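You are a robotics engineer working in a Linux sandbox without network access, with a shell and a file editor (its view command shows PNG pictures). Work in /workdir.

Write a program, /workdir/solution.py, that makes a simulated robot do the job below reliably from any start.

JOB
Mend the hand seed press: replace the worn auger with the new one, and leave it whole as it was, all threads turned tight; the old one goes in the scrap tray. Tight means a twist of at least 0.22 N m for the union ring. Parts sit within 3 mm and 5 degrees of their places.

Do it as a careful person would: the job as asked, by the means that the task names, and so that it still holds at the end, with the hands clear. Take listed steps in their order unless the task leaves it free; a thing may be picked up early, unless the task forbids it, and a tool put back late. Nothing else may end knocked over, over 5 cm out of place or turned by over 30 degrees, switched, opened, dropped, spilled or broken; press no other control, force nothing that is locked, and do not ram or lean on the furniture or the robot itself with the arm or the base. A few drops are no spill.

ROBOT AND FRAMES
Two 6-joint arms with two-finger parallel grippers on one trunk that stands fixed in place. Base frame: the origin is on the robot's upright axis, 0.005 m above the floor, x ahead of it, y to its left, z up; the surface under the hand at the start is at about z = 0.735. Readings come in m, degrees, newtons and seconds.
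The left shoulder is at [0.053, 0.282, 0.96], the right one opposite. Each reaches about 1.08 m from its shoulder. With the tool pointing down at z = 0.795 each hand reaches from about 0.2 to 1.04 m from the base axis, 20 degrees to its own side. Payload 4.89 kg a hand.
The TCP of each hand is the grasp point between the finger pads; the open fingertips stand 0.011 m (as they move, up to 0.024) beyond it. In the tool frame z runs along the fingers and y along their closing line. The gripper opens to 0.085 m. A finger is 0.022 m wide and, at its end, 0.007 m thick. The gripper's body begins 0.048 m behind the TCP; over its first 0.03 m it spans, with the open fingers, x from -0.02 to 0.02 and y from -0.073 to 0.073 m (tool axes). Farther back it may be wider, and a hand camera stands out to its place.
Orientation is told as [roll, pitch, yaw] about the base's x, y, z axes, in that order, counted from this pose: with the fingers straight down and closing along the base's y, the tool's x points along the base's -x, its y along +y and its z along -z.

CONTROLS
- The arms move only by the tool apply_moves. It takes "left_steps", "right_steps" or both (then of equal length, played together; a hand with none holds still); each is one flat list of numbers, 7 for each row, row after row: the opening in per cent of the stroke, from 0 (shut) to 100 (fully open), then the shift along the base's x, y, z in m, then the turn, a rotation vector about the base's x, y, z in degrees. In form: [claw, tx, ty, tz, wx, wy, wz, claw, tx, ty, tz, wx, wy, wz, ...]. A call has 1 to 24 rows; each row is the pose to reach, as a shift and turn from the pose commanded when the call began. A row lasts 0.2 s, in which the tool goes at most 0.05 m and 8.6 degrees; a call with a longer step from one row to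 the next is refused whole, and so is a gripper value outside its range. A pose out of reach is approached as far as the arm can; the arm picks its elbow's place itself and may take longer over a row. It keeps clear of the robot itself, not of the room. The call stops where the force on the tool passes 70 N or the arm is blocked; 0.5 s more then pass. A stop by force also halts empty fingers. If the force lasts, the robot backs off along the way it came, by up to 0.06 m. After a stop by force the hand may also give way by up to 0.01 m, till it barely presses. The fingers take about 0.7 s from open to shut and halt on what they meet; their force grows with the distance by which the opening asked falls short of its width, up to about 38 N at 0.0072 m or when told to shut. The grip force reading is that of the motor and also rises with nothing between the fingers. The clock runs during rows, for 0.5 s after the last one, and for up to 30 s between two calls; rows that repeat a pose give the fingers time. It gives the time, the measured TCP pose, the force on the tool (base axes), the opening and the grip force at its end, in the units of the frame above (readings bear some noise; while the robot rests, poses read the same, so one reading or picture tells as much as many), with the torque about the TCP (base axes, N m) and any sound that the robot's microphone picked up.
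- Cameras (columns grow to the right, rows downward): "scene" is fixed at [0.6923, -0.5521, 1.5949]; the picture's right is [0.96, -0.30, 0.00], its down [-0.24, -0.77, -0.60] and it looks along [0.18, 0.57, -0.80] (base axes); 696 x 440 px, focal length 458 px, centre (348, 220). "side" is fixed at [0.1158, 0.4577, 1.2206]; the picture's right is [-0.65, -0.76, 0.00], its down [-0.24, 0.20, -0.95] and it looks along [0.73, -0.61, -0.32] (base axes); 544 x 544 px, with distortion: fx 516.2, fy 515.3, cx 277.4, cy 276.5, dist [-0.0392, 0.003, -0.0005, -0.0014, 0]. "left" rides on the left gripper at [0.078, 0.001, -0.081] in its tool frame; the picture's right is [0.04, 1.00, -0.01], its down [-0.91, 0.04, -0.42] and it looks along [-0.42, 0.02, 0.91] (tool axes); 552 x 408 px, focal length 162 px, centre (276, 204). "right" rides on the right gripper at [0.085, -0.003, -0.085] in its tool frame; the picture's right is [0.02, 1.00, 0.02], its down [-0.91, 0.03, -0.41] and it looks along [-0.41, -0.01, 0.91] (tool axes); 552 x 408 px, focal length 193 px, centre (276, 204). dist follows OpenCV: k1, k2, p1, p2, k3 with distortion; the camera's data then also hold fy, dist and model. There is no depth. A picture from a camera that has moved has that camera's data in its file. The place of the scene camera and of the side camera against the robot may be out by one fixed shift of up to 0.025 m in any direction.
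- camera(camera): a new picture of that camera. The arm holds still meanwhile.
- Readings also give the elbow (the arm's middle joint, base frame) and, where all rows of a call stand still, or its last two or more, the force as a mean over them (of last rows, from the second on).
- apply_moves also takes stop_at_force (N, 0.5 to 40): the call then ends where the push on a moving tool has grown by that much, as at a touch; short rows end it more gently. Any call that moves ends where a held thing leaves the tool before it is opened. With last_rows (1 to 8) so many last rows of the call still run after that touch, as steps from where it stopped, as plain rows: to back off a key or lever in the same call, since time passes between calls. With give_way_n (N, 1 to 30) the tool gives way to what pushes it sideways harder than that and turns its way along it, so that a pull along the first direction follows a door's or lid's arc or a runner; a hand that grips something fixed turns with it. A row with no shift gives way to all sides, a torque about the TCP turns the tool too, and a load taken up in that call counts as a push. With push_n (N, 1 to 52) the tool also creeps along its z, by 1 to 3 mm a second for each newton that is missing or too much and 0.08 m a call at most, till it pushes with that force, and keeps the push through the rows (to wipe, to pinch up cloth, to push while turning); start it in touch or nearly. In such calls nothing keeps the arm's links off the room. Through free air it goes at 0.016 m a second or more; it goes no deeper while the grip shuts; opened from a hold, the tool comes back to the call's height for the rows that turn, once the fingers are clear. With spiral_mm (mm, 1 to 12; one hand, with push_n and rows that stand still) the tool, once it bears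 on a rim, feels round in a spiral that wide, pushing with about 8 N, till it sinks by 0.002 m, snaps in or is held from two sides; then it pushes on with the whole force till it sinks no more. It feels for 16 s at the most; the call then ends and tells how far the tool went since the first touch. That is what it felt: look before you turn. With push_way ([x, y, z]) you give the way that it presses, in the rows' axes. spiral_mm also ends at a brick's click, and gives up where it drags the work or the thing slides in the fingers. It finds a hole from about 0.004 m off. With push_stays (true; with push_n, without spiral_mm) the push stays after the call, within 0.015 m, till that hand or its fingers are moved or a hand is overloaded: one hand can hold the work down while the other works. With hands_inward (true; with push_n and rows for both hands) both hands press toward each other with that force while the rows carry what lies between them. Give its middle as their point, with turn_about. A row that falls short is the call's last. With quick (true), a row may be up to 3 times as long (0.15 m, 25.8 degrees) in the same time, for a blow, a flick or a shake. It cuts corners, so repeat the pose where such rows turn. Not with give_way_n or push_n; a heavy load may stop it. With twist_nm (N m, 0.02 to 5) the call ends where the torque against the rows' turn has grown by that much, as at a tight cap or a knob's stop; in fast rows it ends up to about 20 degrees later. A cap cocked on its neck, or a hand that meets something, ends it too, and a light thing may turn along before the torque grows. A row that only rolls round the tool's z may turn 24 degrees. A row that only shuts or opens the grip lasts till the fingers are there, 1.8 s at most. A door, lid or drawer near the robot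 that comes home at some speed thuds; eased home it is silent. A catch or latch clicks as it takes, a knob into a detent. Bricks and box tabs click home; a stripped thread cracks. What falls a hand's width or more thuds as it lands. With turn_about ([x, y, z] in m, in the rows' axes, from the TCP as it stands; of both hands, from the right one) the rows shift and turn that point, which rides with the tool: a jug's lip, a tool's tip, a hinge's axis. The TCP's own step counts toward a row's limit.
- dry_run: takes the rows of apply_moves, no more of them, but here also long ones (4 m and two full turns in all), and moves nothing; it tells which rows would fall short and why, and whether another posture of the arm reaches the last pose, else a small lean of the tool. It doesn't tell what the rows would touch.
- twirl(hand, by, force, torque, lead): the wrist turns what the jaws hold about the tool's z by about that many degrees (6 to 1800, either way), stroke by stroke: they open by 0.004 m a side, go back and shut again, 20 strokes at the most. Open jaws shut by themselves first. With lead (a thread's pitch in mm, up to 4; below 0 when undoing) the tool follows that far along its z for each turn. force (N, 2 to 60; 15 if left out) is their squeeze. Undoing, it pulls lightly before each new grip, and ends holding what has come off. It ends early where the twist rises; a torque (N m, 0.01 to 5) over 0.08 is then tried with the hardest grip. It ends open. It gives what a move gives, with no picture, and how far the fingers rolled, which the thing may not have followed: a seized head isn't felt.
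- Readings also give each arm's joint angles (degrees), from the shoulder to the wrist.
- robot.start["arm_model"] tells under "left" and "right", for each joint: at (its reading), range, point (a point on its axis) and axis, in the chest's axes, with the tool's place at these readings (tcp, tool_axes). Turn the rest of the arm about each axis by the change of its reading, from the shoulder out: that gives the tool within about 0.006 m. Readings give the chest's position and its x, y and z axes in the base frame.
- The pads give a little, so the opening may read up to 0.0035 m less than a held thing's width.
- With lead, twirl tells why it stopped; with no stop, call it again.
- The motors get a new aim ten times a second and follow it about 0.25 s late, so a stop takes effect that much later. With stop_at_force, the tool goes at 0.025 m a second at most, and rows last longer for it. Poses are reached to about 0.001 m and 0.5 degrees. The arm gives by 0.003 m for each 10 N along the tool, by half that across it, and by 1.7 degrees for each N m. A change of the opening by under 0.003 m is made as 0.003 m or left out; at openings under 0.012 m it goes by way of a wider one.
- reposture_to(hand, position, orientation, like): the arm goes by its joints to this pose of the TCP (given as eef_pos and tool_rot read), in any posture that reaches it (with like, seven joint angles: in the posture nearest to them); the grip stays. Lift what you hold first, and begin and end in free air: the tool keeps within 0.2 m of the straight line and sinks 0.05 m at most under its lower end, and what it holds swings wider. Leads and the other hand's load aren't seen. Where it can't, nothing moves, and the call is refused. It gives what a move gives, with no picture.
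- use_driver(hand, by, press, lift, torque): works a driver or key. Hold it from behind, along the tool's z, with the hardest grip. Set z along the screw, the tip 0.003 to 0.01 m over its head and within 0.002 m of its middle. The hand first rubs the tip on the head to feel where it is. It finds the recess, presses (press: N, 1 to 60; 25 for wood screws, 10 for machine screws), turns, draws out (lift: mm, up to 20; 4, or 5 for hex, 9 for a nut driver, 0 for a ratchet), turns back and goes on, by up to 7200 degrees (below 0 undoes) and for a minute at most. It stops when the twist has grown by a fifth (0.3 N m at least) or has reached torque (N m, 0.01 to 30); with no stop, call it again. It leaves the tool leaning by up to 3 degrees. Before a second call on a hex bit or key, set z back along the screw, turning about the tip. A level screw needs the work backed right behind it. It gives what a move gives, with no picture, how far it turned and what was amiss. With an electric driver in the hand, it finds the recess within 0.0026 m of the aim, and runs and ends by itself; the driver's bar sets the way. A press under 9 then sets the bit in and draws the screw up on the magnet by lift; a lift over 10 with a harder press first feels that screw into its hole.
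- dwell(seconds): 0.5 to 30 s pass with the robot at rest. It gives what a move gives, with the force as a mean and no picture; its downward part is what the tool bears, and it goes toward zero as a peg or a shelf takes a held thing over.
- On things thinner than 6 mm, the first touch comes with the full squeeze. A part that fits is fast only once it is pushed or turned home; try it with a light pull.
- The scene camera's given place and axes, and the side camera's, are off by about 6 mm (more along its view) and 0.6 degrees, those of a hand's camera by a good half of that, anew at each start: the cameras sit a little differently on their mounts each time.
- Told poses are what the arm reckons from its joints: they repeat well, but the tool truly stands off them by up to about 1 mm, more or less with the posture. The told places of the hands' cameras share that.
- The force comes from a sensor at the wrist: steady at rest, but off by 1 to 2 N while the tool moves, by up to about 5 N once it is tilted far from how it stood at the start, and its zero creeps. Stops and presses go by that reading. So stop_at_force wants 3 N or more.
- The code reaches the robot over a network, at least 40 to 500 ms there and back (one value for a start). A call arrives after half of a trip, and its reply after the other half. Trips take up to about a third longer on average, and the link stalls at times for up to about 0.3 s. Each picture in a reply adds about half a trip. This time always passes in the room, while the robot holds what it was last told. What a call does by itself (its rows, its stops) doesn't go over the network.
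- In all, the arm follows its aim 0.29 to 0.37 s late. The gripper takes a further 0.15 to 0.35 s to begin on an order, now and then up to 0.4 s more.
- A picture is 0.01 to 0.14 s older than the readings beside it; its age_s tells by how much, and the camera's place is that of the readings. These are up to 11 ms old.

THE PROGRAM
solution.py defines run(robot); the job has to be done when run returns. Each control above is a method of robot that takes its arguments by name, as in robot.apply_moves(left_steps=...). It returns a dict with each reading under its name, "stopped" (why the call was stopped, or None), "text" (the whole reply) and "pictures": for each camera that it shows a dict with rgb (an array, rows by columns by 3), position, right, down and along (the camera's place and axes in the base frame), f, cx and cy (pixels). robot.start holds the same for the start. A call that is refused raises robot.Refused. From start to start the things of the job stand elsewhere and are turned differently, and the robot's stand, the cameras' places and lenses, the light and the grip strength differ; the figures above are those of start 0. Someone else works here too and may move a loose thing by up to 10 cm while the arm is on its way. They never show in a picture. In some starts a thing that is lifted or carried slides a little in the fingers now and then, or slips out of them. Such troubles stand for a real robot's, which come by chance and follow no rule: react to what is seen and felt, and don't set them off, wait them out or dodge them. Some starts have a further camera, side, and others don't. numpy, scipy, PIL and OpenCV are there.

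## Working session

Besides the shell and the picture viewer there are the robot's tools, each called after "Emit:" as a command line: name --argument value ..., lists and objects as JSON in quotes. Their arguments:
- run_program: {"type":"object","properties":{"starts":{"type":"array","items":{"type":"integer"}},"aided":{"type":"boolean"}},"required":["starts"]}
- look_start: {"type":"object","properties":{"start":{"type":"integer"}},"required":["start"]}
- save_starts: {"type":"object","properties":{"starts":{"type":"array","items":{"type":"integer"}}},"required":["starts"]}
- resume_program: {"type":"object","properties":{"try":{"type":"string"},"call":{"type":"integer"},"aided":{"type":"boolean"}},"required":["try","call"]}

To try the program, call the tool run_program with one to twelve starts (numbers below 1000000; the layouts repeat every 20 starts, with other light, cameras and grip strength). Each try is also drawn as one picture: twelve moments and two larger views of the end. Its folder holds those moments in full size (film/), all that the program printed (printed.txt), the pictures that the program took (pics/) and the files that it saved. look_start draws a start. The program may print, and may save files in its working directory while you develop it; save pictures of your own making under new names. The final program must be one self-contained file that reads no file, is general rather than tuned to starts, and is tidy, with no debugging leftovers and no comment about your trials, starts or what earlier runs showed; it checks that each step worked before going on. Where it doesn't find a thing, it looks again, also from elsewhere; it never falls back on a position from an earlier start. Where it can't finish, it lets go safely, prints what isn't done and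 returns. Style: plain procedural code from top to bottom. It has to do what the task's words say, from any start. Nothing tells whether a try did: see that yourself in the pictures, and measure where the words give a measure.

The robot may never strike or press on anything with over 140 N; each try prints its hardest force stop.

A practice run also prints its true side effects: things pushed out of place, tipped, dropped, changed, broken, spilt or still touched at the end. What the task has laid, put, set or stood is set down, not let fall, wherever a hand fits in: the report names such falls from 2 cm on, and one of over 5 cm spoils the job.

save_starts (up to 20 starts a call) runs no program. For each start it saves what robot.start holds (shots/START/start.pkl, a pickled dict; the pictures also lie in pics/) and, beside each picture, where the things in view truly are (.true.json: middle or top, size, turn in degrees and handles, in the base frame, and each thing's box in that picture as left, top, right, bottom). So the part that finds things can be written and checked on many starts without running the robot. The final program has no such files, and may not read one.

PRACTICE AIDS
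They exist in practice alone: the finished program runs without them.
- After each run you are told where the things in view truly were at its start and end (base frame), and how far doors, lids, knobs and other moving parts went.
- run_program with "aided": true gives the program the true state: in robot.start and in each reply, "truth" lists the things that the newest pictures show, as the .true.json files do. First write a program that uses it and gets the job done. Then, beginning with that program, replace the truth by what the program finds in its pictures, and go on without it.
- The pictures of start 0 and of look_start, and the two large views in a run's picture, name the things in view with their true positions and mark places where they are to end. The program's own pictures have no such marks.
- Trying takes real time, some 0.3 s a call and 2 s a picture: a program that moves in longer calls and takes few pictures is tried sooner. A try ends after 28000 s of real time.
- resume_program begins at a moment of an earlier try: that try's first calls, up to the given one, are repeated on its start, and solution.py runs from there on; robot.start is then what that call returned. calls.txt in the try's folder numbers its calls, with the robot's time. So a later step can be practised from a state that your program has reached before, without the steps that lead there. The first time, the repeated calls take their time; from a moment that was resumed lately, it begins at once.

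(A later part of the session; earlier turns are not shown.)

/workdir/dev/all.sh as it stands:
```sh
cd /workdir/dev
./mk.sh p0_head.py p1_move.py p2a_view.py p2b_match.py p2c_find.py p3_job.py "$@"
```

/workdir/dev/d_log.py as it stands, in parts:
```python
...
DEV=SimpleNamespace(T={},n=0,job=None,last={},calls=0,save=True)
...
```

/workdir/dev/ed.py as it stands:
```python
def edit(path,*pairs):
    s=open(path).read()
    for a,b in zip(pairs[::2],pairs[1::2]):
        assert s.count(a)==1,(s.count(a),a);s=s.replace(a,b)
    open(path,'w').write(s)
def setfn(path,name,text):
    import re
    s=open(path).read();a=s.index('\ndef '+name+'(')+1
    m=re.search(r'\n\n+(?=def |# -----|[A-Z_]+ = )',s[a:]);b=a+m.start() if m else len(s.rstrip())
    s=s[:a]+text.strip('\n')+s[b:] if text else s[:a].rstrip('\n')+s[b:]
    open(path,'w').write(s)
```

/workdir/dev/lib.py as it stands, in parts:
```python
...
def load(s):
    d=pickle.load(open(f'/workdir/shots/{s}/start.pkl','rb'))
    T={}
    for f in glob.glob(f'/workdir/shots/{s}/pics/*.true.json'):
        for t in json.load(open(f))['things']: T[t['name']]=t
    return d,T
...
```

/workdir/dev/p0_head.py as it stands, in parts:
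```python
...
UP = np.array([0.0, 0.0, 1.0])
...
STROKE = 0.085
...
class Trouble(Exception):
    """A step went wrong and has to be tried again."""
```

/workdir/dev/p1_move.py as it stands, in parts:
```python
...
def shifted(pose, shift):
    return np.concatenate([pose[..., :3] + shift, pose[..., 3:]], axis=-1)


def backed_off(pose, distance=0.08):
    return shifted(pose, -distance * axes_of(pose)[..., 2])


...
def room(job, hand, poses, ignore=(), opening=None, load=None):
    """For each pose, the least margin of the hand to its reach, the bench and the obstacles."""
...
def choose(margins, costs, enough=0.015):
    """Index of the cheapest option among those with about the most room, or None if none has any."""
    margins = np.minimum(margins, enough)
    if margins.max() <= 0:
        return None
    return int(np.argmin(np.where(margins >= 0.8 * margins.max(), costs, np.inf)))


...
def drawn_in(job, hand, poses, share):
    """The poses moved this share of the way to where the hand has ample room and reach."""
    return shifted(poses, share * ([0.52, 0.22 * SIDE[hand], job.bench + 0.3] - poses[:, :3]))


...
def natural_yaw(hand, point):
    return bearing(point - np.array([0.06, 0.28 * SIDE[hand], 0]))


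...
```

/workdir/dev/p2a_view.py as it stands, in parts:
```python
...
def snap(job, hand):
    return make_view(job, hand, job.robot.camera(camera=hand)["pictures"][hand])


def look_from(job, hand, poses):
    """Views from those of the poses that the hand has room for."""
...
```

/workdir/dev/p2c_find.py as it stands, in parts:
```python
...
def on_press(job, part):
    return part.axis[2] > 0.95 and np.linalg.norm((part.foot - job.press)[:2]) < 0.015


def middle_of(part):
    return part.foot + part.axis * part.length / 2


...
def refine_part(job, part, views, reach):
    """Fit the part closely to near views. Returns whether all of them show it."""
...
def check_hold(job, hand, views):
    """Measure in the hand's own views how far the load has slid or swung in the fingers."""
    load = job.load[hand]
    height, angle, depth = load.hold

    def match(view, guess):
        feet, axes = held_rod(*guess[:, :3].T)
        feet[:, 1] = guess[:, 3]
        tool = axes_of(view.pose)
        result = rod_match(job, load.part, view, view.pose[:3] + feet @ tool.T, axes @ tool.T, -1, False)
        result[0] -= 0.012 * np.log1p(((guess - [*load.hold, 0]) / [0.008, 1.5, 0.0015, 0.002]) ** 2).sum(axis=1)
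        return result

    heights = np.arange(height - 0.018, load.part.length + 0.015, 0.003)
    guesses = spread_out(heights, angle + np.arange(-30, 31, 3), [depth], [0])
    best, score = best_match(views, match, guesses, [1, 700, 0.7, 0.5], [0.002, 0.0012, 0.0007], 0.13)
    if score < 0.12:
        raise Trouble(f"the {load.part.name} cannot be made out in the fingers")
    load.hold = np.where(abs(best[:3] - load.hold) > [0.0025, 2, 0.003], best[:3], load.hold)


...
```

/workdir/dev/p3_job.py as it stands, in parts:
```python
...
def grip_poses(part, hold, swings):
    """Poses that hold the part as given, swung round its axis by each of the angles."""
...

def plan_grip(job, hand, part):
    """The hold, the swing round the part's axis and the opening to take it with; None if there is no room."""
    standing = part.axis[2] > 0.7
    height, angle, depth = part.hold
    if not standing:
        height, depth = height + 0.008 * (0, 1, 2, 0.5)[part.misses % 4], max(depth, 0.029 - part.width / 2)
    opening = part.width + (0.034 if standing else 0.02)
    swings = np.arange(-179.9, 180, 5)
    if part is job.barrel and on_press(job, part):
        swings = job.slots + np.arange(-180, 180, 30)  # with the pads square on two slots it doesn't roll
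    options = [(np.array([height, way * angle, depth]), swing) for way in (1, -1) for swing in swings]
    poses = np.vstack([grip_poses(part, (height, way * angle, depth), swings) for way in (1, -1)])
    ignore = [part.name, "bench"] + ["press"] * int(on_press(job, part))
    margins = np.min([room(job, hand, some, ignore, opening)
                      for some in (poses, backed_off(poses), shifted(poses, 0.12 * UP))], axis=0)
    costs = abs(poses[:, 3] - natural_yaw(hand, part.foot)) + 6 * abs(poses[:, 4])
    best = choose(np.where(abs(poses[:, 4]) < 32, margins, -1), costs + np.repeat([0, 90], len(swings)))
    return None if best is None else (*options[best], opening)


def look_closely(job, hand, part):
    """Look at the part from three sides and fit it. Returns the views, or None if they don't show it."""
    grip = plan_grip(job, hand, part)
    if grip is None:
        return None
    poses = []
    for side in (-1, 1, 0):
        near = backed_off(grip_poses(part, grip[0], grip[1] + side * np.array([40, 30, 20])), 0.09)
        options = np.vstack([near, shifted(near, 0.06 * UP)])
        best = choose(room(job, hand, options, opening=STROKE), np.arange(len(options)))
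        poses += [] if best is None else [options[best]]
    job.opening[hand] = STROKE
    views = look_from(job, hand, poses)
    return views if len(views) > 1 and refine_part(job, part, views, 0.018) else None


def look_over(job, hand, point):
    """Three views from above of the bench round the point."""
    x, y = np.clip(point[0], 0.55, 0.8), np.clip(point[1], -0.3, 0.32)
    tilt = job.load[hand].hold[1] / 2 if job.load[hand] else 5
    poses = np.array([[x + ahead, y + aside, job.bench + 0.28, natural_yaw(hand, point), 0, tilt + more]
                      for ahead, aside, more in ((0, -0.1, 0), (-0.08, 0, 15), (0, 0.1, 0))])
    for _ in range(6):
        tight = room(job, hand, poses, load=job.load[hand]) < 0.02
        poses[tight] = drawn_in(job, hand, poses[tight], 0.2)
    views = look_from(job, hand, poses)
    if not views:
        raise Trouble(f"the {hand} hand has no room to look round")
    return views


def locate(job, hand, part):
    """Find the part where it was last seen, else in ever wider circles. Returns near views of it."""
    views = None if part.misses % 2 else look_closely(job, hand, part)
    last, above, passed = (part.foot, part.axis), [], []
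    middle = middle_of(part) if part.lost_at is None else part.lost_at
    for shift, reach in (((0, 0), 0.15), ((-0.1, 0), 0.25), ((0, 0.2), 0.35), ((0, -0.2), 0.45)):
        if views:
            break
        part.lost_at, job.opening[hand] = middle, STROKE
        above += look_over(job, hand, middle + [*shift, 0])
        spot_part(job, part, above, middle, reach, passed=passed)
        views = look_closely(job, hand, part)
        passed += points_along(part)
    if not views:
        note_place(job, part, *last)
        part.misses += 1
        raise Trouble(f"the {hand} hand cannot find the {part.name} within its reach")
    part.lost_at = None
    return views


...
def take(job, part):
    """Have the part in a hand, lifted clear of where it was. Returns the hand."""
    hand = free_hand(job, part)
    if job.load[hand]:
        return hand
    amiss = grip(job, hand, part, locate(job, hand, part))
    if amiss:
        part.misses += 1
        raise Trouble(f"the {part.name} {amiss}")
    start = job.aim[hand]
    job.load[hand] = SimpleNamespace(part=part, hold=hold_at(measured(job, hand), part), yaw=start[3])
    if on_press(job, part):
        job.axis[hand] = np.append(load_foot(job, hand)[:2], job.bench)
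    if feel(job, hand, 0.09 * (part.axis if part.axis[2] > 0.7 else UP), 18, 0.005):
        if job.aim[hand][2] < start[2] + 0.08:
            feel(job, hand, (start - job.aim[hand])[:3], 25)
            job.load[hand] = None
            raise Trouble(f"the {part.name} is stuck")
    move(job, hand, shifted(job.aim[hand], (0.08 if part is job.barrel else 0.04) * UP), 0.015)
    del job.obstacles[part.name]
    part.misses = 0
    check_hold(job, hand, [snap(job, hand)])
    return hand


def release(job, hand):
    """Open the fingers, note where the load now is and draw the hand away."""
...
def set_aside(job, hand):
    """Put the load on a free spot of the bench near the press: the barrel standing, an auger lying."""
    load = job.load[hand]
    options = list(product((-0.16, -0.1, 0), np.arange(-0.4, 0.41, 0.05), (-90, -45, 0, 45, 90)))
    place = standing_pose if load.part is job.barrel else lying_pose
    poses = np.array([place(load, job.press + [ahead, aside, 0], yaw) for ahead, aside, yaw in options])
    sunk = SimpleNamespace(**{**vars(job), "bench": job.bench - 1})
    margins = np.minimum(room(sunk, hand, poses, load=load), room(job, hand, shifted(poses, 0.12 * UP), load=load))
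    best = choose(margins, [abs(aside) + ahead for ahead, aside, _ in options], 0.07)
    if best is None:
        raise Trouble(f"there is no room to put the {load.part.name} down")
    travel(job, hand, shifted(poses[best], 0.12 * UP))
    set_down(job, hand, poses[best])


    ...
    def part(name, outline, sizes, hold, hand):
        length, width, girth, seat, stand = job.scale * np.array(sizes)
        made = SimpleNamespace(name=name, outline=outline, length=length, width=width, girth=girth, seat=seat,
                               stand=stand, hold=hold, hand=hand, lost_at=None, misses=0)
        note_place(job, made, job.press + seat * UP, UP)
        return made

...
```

```bash
cd /workdir/dev; python - <<'E'
from ed import *
J='p3_job.py';F='p2c_find.py'
setfn(J,'plan_grip','''
def plan_grip(job, hand, part):
    """The hold, the swing round the part's axis and the opening to take it with; None if there is no room."""
    height, angle, depth = part.hold
    angles, swings, opening = [angle], np.arange(-179.9, 180, 5), part.width + 0.034
    if part.axis[2] < 0.7:
        height, depth = height + 0.008 * (0, 1, 2, 0.5)[part.misses % 4], 0.029 - part.width / 2
        angles, opening = [50, 65, 90], part.width + 0.02
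    elif part is job.barrel and on_press(job, part):
        swings = job.slots + np.arange(-180, 180, 30)  # with the pads square on two slots it doesn't roll
    holds = np.array([[height, way * angle, depth] for angle in angles for way in (1, -1)])
    poses = np.vstack([grip_poses(part, hold, swings) for hold in holds])
    holds, swings = np.repeat(holds, len(swings), axis=0), np.tile(swings, len(holds))
    ignore = [part.name, "bench"] + ["press"] * int(on_press(job, part))
    margins = np.min([room(job, hand, some, ignore, opening)
                      for some in (poses, backed_off(poses), shifted(poses, 0.13 * UP))], axis=0)
    costs = abs(poses[:, 3] - natural_yaw(hand, part.foot)) + 6 * abs(poses[:, 4]) + 0.9 * abs(holds[:, 1] - 50)
    best = choose(np.where(abs(poses[:, 4]) < 32, margins, -1), costs + 500 * (abs(holds[:, 1]) > 80))
    return None if best is None else (holds[best], swings[best], opening)
''')
setfn(J,'look_closely','''
def look_over(job, hand, point, height=0.28):
    """Three views from above of the bench round the point."""
    yaw, tilt = natural_yaw(hand, point), job.load[hand].hold[1] / 2 if job.load[hand] else 5
    poses = np.array([[point[0] + ahead * height, point[1] + aside * height, job.bench + height, yaw, 0, tilt + more]
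                      for ahead, aside, more in ((0, -0.4, 0), (-0.3, 0, 15), (0, 0.4, 0))])
    for _ in range(15):
        tight = room(job, hand, poses, opening=job.opening[hand], load=job.load[hand]) < 0.025
        poses[tight] = drawn_in(job, hand, poses[tight], 0.1)
    views = look_from(job, hand, poses)
    if not views:
        raise Trouble(f"the {hand} hand has no room to look round")
    return views


def look_round(job, hand, part):
    """Near views of a standing part from both sides, then from where the hand would come for it."""
    plan, poses = plan_grip(job, hand, part), []
    for side in (-1, 1, 0) if plan else ():
        near = backed_off(grip_poses(part, plan[0], plan[1] + side * np.array([40, 30, 20])), 0.09)
        options = np.vstack([near, shifted(near, 0.06 * UP)])
        best = choose(room(job, hand, options, opening=STROKE), np.arange(len(options)))
        poses += [] if best is None else [options[best]]
    return look_from(job, hand, poses)


def look_closely(job, hand, part):
    """Fit the part to near views. Returns them, or None if they don't show it."""
    views = look_round(job, hand, part) if part.axis[2] > 0.7 else look_over(job, hand, middle_of(part), 0.11)
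    return views if len(views) > 1 and refine_part(job, part, views, 0.018) else None
''')
s=open(J).read();a=s.rindex('def look_over(');b=s.index('def locate(');open(J,'w').write(s[:a]+s[b:])
edit(J,'''    views = None if part.misses % 2''','''    job.opening[hand] = STROKE
    views = None if part.misses % 2''',"part.lost_at, job.opening[hand] = middle, STROKE","part.lost_at = middle",
'''    check_hold(job, hand, [snap(job, hand)])
    return hand''','''    check_hold(job, hand, [snap(job, hand)])
    if part is not job.worn and abs(job.load[hand].hold[1]) > 78:
        set_aside(job, hand)
        raise Trouble(f"the {part.name} needs another grip to be held upright")
    return hand''',
"[abs(aside) + ahead for ahead, aside, _ in options]","[abs(aside) + ahead - abs(yaw) / 200 for ahead, aside, yaw in options]")
edit(F,'''        result[0] -= 0.012 * np.log1p(((guess - [*load.hold, 0]) / [0.008, 1.5, 0.0015, 0.002]) ** 2).sum(axis=1)
''','''        change = (guess - [*load.hold, 0]) / [0.008, 1.5, 0.001, 0.002]
        result[0] -= np.log1p(change ** 2) @ [0.008, 0.012, 0.02, 0.012]
''',"> [0.0025, 2, 0.003]","> [0.003, 2.5, 0.004]")
E
cat > d_drop.py <<'E'

# ---- dev: deliberate drops.  DROPS[start layout key] = (part name, when)
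def _key(robot): return tuple(np.round(robot.start['left_eef_pos'],3))
_play=play
def play(job,hand,poses,**k):
    l=job.load[hand];D=DEV.__dict__.setdefault('drops',list(DROPS[_key(job.robot)]))
    if l and D and D[0][0]==l.part.name and job.opening[hand]==0:
        fr=[x.name for x in traceback.extract_stack()]
        if D[0][1] in fr and len(poses)>D[0][2]:
            _play(job,hand,poses[:D[0][2]]);print('DROP',D.pop(0))
            job.robot.apply_moves(**{hand+'_steps':[100*(l.part.width+.006)/STROKE,0,0,0,0,0,0]*6})
            return _play(job,hand,[job.aim[hand]]*2)
    return _play(job,hand,poses,**k)
E
cat > mkdrop.py <<'E'
import sys,numpy as np
from lib import load
D=eval(sys.argv[1]);open('d_drops.py','w').write('\nDROPS=%r\n'%{tuple(np.round(load(s)[0]['left_eef_pos'],3).tolist()):v for s,v in D.items()})
E
python mkdrop.py "{5:[('new auger','take',5)],6:[('new auger','take',4)],18:[('new auger','take',6)],2:[('barrel','take',5),('worn auger','take',5),('new auger','take',5)],4:[('worn auger','travel',8),('new auger','travel',4)],8:[]}"; sh all.sh d_log.py d_err.py d_drops.py d_drop.py
```

```text
1469 ../solution.py
```

Emit:
run_program --starts '[5,6,18,2,4,8]' --aided true

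```text
start 5: the program ran to its end; ended at 598 s after 279 calls; force stops 0; side effects: none; picture: runs/018_start5/film.png
truly, at the start (base frame, m): new auger middle [0.733, 0.172, 0.826], turned 38.0 degrees; press barrel middle [0.75, -0.039, 0.875], turned -94.0 degrees; union ring middle [0.75, -0.039, 0.821], turned -94.0 degrees; scrap top [0.66, -0.269, 0.751], turned -146.0 degrees; scrap tray middle [0.66, -0.269, 0.764], turned -146.0 degrees; auger holder middle [0.753, 0.178, 0.771], turned -117.0 degrees
truly, at the end (base frame, m): new auger middle [0.75, -0.039, 0.833], turned -3.0 degrees; press barrel middle [0.75, -0.038, 0.875], turned -95.0 degrees; union ring middle [0.75, -0.039, 0.821], turned -51.0 degrees; worn auger middle [0.667, -0.271, 0.762], turned 124.0 degrees; scrap top [0.66, -0.269, 0.751], turned -146.0 degrees; scrap tray middle [0.66, -0.269, 0.764], turned -146.0 degrees
   MOVED 298.0 worn auger [0.663, -0.266, 0.768] [0.667, -0.271, 0.762] 124.0 124.0 90
DROP ('new auger', 'take', 5)
   INHAND CHANGED 327.5 new auger [29.6  0.5 31.7] tilt 1 yaw 40.0 tool [ 0.729   0.1733  0.8691 -9.9238  0.0648 49.6   ] gap 0.0284
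The press is mended.

start 6: the program ran to its end; ended at 628 s after 305 calls; force stops 0; side effects: none; picture: runs/018_start6/film.png
truly, at the start (base frame, m): new auger middle [0.926, 0.003, 0.812], turned 112.0 degrees; press barrel middle [0.793, -0.056, 0.856], turned -95.0 degrees; union ring middle [0.793, -0.056, 0.807], turned -95.0 degrees; scrap top [0.787, -0.275, 0.745], turned -87.0 degrees
truly, at the end (base frame, m): new auger middle [0.794, -0.056, 0.818], turned 85.0 degrees; press barrel middle [0.794, -0.056, 0.856], turned -96.0 degrees; union ring middle [0.793, -0.056, 0.807], turned 4.0 degrees; worn auger middle [0.792, -0.276, 0.755], turned 3.0 degrees; scrap top [0.787, -0.275, 0.745], turned -87.0 degrees
   MOVED 272.4 worn auger [0.786, -0.276, 0.762] [0.792, -0.276, 0.755] 3.0 3.0 90
DROP ('new auger', 'take', 4)
   INHAND CHANGED 304.4 new auger [27.1  3.6 29.2] tilt 0 yaw 105.0 tool [  0.9224   0.0035   0.8516 -19.8339  -0.4527  49.7021] gap 0.0261
   INHAND CHANGED 305.9 new auger [27.2  0.5 29.2] tilt 1 yaw 104.0 tool [  0.9225   0.0034   0.8516 -19.8339  -0.4527  49.7021] gap 0.0195
   INHAND CHANGED 331.3 new auger [28.8  0.8 26.9] tilt 0 yaw 91.0 tool [  0.7902  -0.056    0.8613 -16.1775  -0.0632  50.8   ] gap 0.0201
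   INHAND CHANGED 335.9 new auger [26.1  0.4 28.5] tilt 1 yaw 91.0 tool [ 0.7881 -0.0588  0.8603 15.4769  0.0639 50.3   ] gap 0.0201
Trouble: the new auger's tang has not dropped into its socket
The press is mended.

start 18: the program ran to its end; ended at 665 s after 287 calls; force stops 0; side effects: none; picture: runs/018_start18/film.png
truly, at the start (base frame, m): new auger middle [0.81, 0.336, 0.819], turned -99.0 degrees; press barrel middle [0.832, 0.14, 0.868], turned -89.0 degrees; union ring middle [0.832, 0.14, 0.814], turned -89.0 degrees; scrap top [0.721, -0.11, 0.744], turned -123.0 degrees; auger holder middle [0.81, 0.355, 0.764], turned -44.0 degrees; scrap tray middle [0.721, -0.11, 0.757], turned -123.0 degrees
truly, at the end (base frame, m): new auger middle [0.833, 0.139, 0.826], turned -90.0 degrees; press barrel middle [0.832, 0.14, 0.868], turned -89.0 degrees; union ring middle [0.832, 0.14, 0.814], turned -154.0 degrees; worn auger middle [0.719, -0.114, 0.755], turned -32.0 degrees; scrap top [0.721, -0.11, 0.744], turned -123.0 degrees; auger holder middle [0.81, 0.355, 0.764], turned -44.0 degrees
DROP ('new auger', 'take', 6)
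   INHAND CHANGED 374.3 new auger [33.8  3.  35.4] tilt 0 yaw -96.0 tool [ 0.8054  0.3346  0.8676  5.1457 -0.1272 50.5002] gap 0.0285
   INHAND CHANGED 375.9 new auger [34.  -0.2 35.2] tilt 0 yaw -97.0 tool [ 0.8055  0.3347  0.8676  5.1     0.     50.5   ] gap 0.0221
The press is mended.

start 2: the program ran to its end; ended at 572 s after 221 calls; force stops 0; side effects: none; picture: runs/018_start2/film.png
truly, at the start (base frame, m): new auger middle [0.666, 0.093, 0.814], turned 7.0 degrees; press barrel middle [0.77, -0.031, 0.862], turned -90.0 degrees; union ring middle [0.77, -0.031, 0.808], turned -90.0 degrees; scrap top [0.732, -0.277, 0.738], turned -72.0 degrees
truly, at the end (base frame, m): new auger middle [0.666, 0.088, 0.814], turned 5.0 degrees; press barrel middle [0.61, -0.032, 0.788], turned -59.0 degrees; union ring middle [0.609, -0.031, 0.745], turned -150.0 degrees; worn auger middle [0.478, 0.343, 0.745], turned -47.0 degrees; scrap top [0.732, -0.277, 0.738], turned -72.0 degrees; auger holder middle [0.664, 0.126, 0.758], turned -86.0 degrees
   INHAND CHANGED 309.0 worn auger [106.2 -10.4 113.6] tilt 92 yaw 175.0 tool [ 0.7649  0.0952  0.892  30.0106 -0.6739 15.7011] gap 0.0
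Trouble: the worn auger slipped out of the fingers
   MOVED 311.0 worn auger [0.709, 0.049, 0.754] [0.7, 0.051, 0.747] 175.0 -52.0 89
Trouble: the worn auger has something in its way
Trouble: the worn auger has something in its way
Trouble: the worn auger does not come to rest where it should
Trouble: the worn auger does not come to rest where it should
Trouble: the worn auger does not come to rest where it should
   MOVED 544.1 worn auger [0.626, 0.185, 0.763] [0.619, 0.189, 0.754] 164.0 -34.0 99
   MOVED 546.6 worn auger [0.619, 0.189, 0.754] [0.51, 0.309, 0.746] -34.0 -48.0 90
   MOVED 550.1 worn auger [0.51, 0.309, 0.746] [0.478, 0.343, 0.745] -48.0 -47.0 90
Not done: take out the worn auger; fit the new auger; put the barrel back; tighten the union ring; leave the worn auger in the scrap tray

start 4: the program ran to its end; ended at 494 s after 223 calls; force stops 0; side effects: sp worn was dropped, not set down; picture: runs/018_start4/film.png
truly, at the start (base frame, m): new auger middle [0.732, 0.18, 0.814], turned 171.0 degrees; press barrel middle [0.755, 0.045, 0.861], turned -89.0 degrees; union ring middle [0.755, 0.045, 0.808], turned -89.0 degrees; scrap top [0.659, -0.179, 0.74], turned -124.0 degrees; scrap tray middle [0.659, -0.179, 0.753], turned -124.0 degrees; auger holder middle [0.71, 0.211, 0.76], turned -54.0 degrees
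truly, at the end (base frame, m): new auger middle [0.732, 0.18, 0.814], turned 171.0 degrees; press barrel middle [0.595, 0.195, 0.789], turned -14.0 degrees; union ring middle [0.594, 0.195, 0.747], turned 11.0 degrees; worn auger middle [0.685, -0.054, 0.747], turned -136.0 degrees; scrap top [0.657, -0.182, 0.74], turned -124.0 degrees; auger holder middle [0.71, 0.211, 0.76], turned -54.0 degrees
Trouble: the worn auger has been moved
DROP ('worn auger', 'travel', 8)
   INHAND CHANGED 348.0 worn auger [ 27.1 -31.3 195.8] tilt 90 yaw -137.0 tool [ 0.6685 -0.0257  0.9454 17.9656 -0.197   9.9001] gap 0.0281
Trouble: the worn auger slipped out of the fingers
Trouble: the worn auger is out of reach
Trouble: the worn auger is out of reach
Trouble: the worn auger has something in its way
Trouble: the worn auger is out of reach
Not done: take out the worn auger; fit the new auger; put the barrel back; tighten the union ring; leave the worn auger in the scrap tray

start 8: the program ran to its end; ended at 584 s after 283 calls; force stops 0; side effects: none; picture: runs/018_start8/film.png
truly, at the start (base frame, m): new auger middle [0.791, 0.159, 0.819], turned -87.0 degrees; press barrel middle [0.786, 0.027, 0.863], turned -83.0 degrees; union ring middle [0.786, 0.027, 0.814], turned -83.0 degrees; scrap top [0.825, -0.177, 0.75], turned -125.0 degrees
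truly, at the end (base frame, m): new auger middle [0.786, 0.027, 0.825], turned -83.0 degrees; press barrel middle [0.786, 0.028, 0.863], turned -83.0 degrees; union ring middle [0.786, 0.027, 0.814], turned -20.0 degrees; worn auger middle [0.83, -0.176, 0.761], turned -10.0 degrees; scrap top [0.825, -0.177, 0.75], turned -125.0 degrees
The press is mended.
```

```bash
cd /workdir && cat dev/all.sh && sh dev/all.sh && wc -l solution.py dev/p*.py && cat dev/p0_head.py dev/p1_move.py
```

```text
cd /workdir/dev
./mk.sh p0_head.py p1_move.py p2a_view.py p2b_match.py p2c_find.py p3_job.py "$@"
1376 ../solution.py
  1376 solution.py
    32 dev/p0_head.py
   267 dev/p1_move.py
   142 dev/p2a_view.py
   120 dev/p2b_match.py
   243 dev/p2c_find.py
   572 dev/p3_job.py
  2752 total
"""Mend the hand seed press: swap its worn auger for the new one and close it up tight.

Lengths are in metres and angles in degrees. A pose is [x, y, z, yaw, lean, tilt] in the base
frame: the fingers are tilted from straight down toward the yaw and leant about that direction.
The augers and the barrel are rods, each with a foot and a unit axis from the foot to the tip.
"""
from itertools import combinations, product
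from types import SimpleNamespace

import cv2
import numpy as np
from scipy import ndimage
from scipy.optimize import least_squares, minimize
from scipy.spatial.transform import Rotation

UP = np.array([0.0, 0.0, 1.0])
SIDE = {"left": 1, "right": -1}
FINGERS_DOWN = np.diag([-1.0, 1.0, -1.0])
STROKE = 0.085

# Proportions of the press at scale 1; heights are counted from the bench.
AUGER_LENGTH, AUGER_WIDTH, AUGER_SEAT, FLIGHT_PITCH = 0.134, 0.022, 0.017, 0.0143
BARREL_LENGTH, BARREL_WIDTH, NECK_TOP, SLOT_HEIGHT = 0.105, 0.033, 0.073, 0.1186
RING_WIDTH, RING_HEIGHT, THREAD_PITCH = 0.057, 0.072, 0.002
HOLDER_BOARD = 0.01
SEAT_SLACK = 0.0022  # how much too high a part may seem to sit
RING_TWIST = 0.4  # N m, safely over the 0.22 N m that count as tight


class Trouble(Exception):
    """A step went wrong and has to be tried again."""


# ---------------------------------------------------------------- poses and plain moves

def unit(vector):
    return vector / np.linalg.norm(vector, axis=-1, keepdims=True)


def heading(yaw):
    yaw = np.radians(yaw)
    return np.stack([np.cos(yaw), np.sin(yaw), 0 * yaw], axis=-1)


def bearing(vector):
    return np.degrees(np.arctan2(vector[..., 1], vector[..., 0]))


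def wrap(angle):
    return (angle + 180) % 360 - 180


def axes_of(pose):
    """The tool's axes as columns, for one pose or many."""
    angles = np.asarray(pose)[..., 3:] * [1, 1, -1]
    return Rotation.from_euler("ZXY", angles, degrees=True).as_matrix() @ FINGERS_DOWN


def pose_at(point, offset, yaw, tilt, lean=0.0):
    """The pose that brings the tool-frame offset to the point."""
    pose = np.array([0, 0, 0, yaw, lean, tilt], float)
    pose[:3] = point - axes_of(pose) @ offset
    return pose


def shifted(pose, shift):
    return np.concatenate([pose[..., :3] + shift, pose[..., 3:]], axis=-1)


def backed_off(pose, distance=0.08):
    return shifted(pose, -distance * axes_of(pose)[..., 2])


def held_rod(height, angle, depth):
    """Foot and axis, in the tool frame, of a rod that stands upright when the tilt is this angle.

    The rod's axis crosses the fingers' this high above its foot and this deep beyond the TCP.
    """
    angle = np.radians(angle)
    axis = np.stack([-np.sin(angle), 0 * angle, -np.cos(angle)], axis=-1)
    return np.multiply.outer(depth, UP) - np.expand_dims(height, -1) * axis, axis


def hold_at(pose, part):
    """How a hand at this pose holds the part: height, angle and depth as for held_rod."""
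    foot, axis = (part.foot - pose[:3]) @ axes_of(pose), part.axis @ axes_of(pose)
    height = -foot[0] / axis[0]
    return np.array([height, np.degrees(np.arctan2(-axis[0], -axis[2])), foot[2] + height * axis[2]])


def measured(job, hand):
    turn = Rotation.from_euler("xyz", job.reading[hand + "_tool_rot"], degrees=True)
    angles = turn.as_euler("ZXY", degrees=True) * [1, 1, -1]
    return np.concatenate([job.reading[hand + "_eef_pos"], angles])


def gap_of(job, hand):
    return job.reading[hand + "_finger_gap"]


def line(start, end, step=0.04, turn=7.5):
    """Evenly spaced poses after start, up to end."""
    change = end - start
    angle = np.hypot(change[3], change[5]) + abs(change[4])
    count = max(1, int(np.ceil(max(np.linalg.norm(change[:3]) / step, angle / turn))))
    return list(np.linspace(start, end, count + 1)[1:])


def play(job, hand, poses, **limits):
    """Run the hand through the poses, one row each. Returns why it was stopped, or None."""
    for first in range(0, len(poses), 24):
        origin, batch = job.aim[hand], np.array(poses[first:first + 24])
        turns = Rotation.from_matrix(axes_of(batch) @ axes_of(origin).T).as_rotvec(degrees=True)
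        claw = np.full(len(batch), 100 * job.opening[hand] / STROKE)
        rows = np.column_stack([claw, batch[:, :3] - origin[:3], turns])
        reply = job.robot.apply_moves(**{hand + "_steps": rows.ravel().tolist()}, **limits)
        job.reading.update(reply)
        stopped = reply["stopped"] or ("out of reach" if "out of reach" in reply["text"] else None)
        job.aim[hand] = measured(job, hand) if stopped or "push_n" in limits else batch[-1]
        check_load(job, hand)
        if stopped:
            return stopped
    return None


def resync(job, hand):
    """In free air, draw the remembered aim toward where the hand has come to rest."""
    error = measured(job, hand) - job.aim[hand]
    large = np.linalg.norm(error[:3]) > 0.0013 or abs(error[3:]).max() > 0.7
    job.aim[hand] = job.aim[hand] + error * (1 if large else 0.3)


def check_load(job, hand):
    load = job.load[hand]
    if load and gap_of(job, hand) < 0.6 * load.part.width:
        job.load[hand] = None
        load.part.lost_at = job.aim[hand][:3]
        raise Trouble(f"the {load.part.name} slipped out of the fingers")


def move(job, hand, goal, step=0.04, turn=7.5, **limits):
    return play(job, hand, line(job.aim[hand], goal, step, turn) + [goal], **limits)


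def set_jaws(job, hand, opening):
    job.opening[hand] = float(np.clip(opening, 0, STROKE))
    play(job, hand, [job.aim[hand]] * 2)


def feel(job, hand, shift, force, step=0.003):
    """Move slowly by the shift until the force is met. Returns whether it was."""
    start = job.aim[hand]
    stopped = move(job, hand, shifted(start, shift), step, stop_at_force=force)
    if stopped and "row's line" in stopped:
        job.aim[hand] = shifted(start, unit(shift) * (unit(shift) @ (job.aim[hand] - start)[:3]))
    return bool(stopped)


# ---------------------------------------------------------------- reach and room

# Balls (x, y, z, radius) that cover the hand behind its fingers, in the tool frame.
HAND_BALLS = np.array([
    [0, 0.05, -0.066, 0.024], [0, -0.05, -0.066, 0.024], [0, 0, -0.075, 0.028],
    [0.085, 0, -0.1, 0.022], [0.05, 0, -0.112, 0.016], [-0.04, 0, -0.104, 0.024],
    [0, 0, -0.125, 0.042], [0, 0, -0.165, 0.045], [0, 0, -0.21, 0.052], [0, 0, -0.255, 0.055]])


def arm_of(hand, poses):
    """For each pose: how far the arm is from its limits, and points along its forearm."""
    axes = axes_of(poses)
    shoulder = np.array([0.06, 0.42 * SIDE[hand], 0.96])
    wrist = poses[:, :3] - 0.242 * axes[:, :, 2]
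    span = np.maximum(np.linalg.norm((wrist - shoulder)[:, :2], axis=1), 0.14)
    swing = bearing(wrist - shoulder) + np.degrees(np.arcsin(SIDE[hand] * 0.134 / span))
    across = heading(swing + 90)
    link = unit(np.cross(axes[:, :, 2], across))
    joint = wrist - 0.1 * link
    forearm = joint + 0.134 * SIDE[hand] * across
    stretch = np.linalg.norm(forearm - shoulder, axis=1)
    roll = np.degrees(np.arccos(np.clip(-np.sum(link * axes[:, :, 0], axis=1), -1, 1)))
    roll = np.max([roll, abs(poses[:, 3] - swing), abs(poses[:, 3])], axis=0)
    spare = np.min([0.81 - stretch, stretch - 0.2, joint[:, 0] - 0.2,
                    0.68 - abs(forearm[:, 1] + 0.07), (170 - roll) / 500], axis=0)
    bend = np.sqrt(np.maximum(0.41 ** 2 - (stretch / 2) ** 2, 0))[:, None]
    elbow = (forearm + shoulder) / 2 + bend * unit(np.cross(forearm - shoulder, across))
    return spare, np.stack([joint, *np.linspace(forearm, elbow, 6)], axis=1)


def other_hand(hand):
    return "left" if hand == "right" else "right"


def room(job, hand, poses, ignore=(), opening=None, load=None):
    """For each pose, the least margin of the hand to its reach, the bench and the obstacles."""
    poses = np.atleast_2d(poses)
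    half = (gap_of(job, hand) if opening is None else opening) / 2
    fingers = [[0, side * (half + out), z, radius] for side in (1, -1) for out, z, radius
               in ((0.004, 0.008, 0.011), (0.008, -0.014, 0.013), (0.016, -0.038, 0.018))]
    balls = np.vstack([fingers, HAND_BALLS])
    if load:
        foot, axis = held_rod(*load.hold)
        carried = [[*(foot + axis * height), load.part.girth / 2]
                   for height in np.linspace(-0.03, load.part.length - 0.02, 8)]
        balls = np.vstack([balls, carried])
    spare, arm = arm_of(hand, poses)
    centres = poses[:, None, :3] + np.einsum("nij,mj->nmi", axes_of(poses), balls[:, :3])
    centres = np.concatenate([centres, arm], axis=1)
    radii = np.append(balls[:, 3], [0.062, 0.062] + [0.052] * 5)
    gaps = centres[..., 2] - job.bench
    if "bench" in ignore:
        gaps[:, :len(fingers)] = 1
    other = job.aim[other_hand(hand)]
    joints = [other[:3], backed_off(other, 0.24)[:3], *arm_of(other_hand(hand), other[None])[1][0, [0, 1, -1]]]
    capsules = [(start, end, 0.09) for start, end in zip(joints, joints[1:])]
    capsules += [one for name, some in job.obstacles.items() if name not in ignore for one in some]
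    for start, end, radius in capsules:
        way = end - start
        along = np.clip((centres - start) @ way / (way @ way), 0, 1)
        gaps = np.minimum(gaps, np.linalg.norm(centres - start - along[..., None] * way, axis=-1) - radius)
    return np.minimum(spare, (gaps - radii).min(axis=1))


def choose(margins, costs, enough=0.015):
    """Index of the cheapest option among those with about the most room, or None if none has any."""
    margins = np.minimum(margins, enough)
    if margins.max() <= 0:
        return None
    return int(np.argmin(np.where(margins >= 0.8 * margins.max(), costs, np.inf)))


def free_sweep(job, hand, pose_for):
    """The widest range of yaws, up to 110 degrees, in which the hand can work on the press."""
    yaws = np.arange(-165, 166, 5)
    poses = np.array([pose_for(yaw) for yaw in yaws])
    facing = axes_of(poses)[:, 0, 2] > -0.3
    runs, count = ndimage.label(facing & (room(job, hand, poses, ["press"], STROKE) > 0.012))
    if not count:
        return 0, 0
    run = yaws[runs == 1 + np.argmax(np.bincount(runs)[1:])]
    low = np.clip(natural_yaw(hand, job.press) - 55, run[0], max(run[0], run[-1] - 110))
    return low, min(low + 110, run[-1])


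def drawn_in(job, hand, poses, share):
    """The poses moved this share of the way to where the hand has ample room and reach."""
    return shifted(poses, share * ([0.52, 0.22 * SIDE[hand], job.bench + 0.3] - poses[:, :3]))


def travel(job, hand, goal):
    """Go to the goal through free air: up, across and down, as directly as there is room."""
    resync(job, hand)
    start, load = job.aim[hand], job.load[hand]
    wanted = min(0.025, room(job, hand, [start, goal], load=load).min() - 0.003)
    best, best_margin = None, -np.inf
    heights = (0, 0.04, 0.08, 0.13, 0.19, 0.26)
    for rise, fall, detour in sorted(product(heights, heights, (0, 0.1, 0.2, 0.3)), key=sum):
        ends = np.array([shifted(start, rise * UP), shifted(goal, fall * UP)])
        corners = [start, ends[0], *drawn_in(job, hand, ends, 3 * detour), ends[1], goal]
        legs = [leg for leg in zip(corners, corners[1:]) if not np.allclose(*leg)]
        samples = [pose for leg in legs for pose in line(*leg, 0.015, 5)] + [goal]
        margin = room(job, hand, samples, load=load).min()
        if margin > best_margin + 0.001:
            best, best_margin = legs, margin
        if best_margin >= wanted:
            break
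    if best_margin < min(wanted, 0):
        raise Trouble(f"the {hand} arm has no free way")
    step = 0.025 if load else 0.04
    stopped = play(job, hand, [pose for leg in best for pose in line(*leg, step) + [leg[1]]] + [goal])
    if stopped:
        raise Trouble(f"the {hand} arm was stopped on its way ({stopped})")
    resync(job, hand)


def natural_yaw(hand, point):
    return bearing(point - np.array([0.06, 0.28 * SIDE[hand], 0]))


def park(job, hand):
    """Take the hand to its own side, out of the other's way, with any load upright over the bench."""
    load = job.load[hand]
    goal = np.array([0.5, 0.42 if hand == "left" else -0.56, job.bench + 0.3, 0, 0, 0])
    if load:
        goal[:3] = job.press[0] - 0.1, max(goal[1], job.press[1] - 0.6), job.bench + 0.24
        goal[5] = load.hold[1]
    if np.linalg.norm((goal - job.aim[hand])[:3]) > 0.03:
        travel(job, hand, goal)


def withdraw(job, hand):
    """Get the hand away from whatever it is close to: straight up with a load, else backward."""
    if job.load[hand]:
        rise = job.bench + 0.26 - job.aim[hand][2]
        if rise > 0.01:
            feel(job, hand, rise * UP, 20, 0.005)
    elif room(job, hand, job.aim[hand])[0] < 0.02 or job.aim[hand][2] < job.bench + 0.2:
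        set_jaws(job, hand, max(job.opening[hand], gap_of(job, hand) + 0.015, 0.04))
        feel(job, hand, -0.08 * axes_of(job.aim[hand])[:, 2], 15, 0.005)
```

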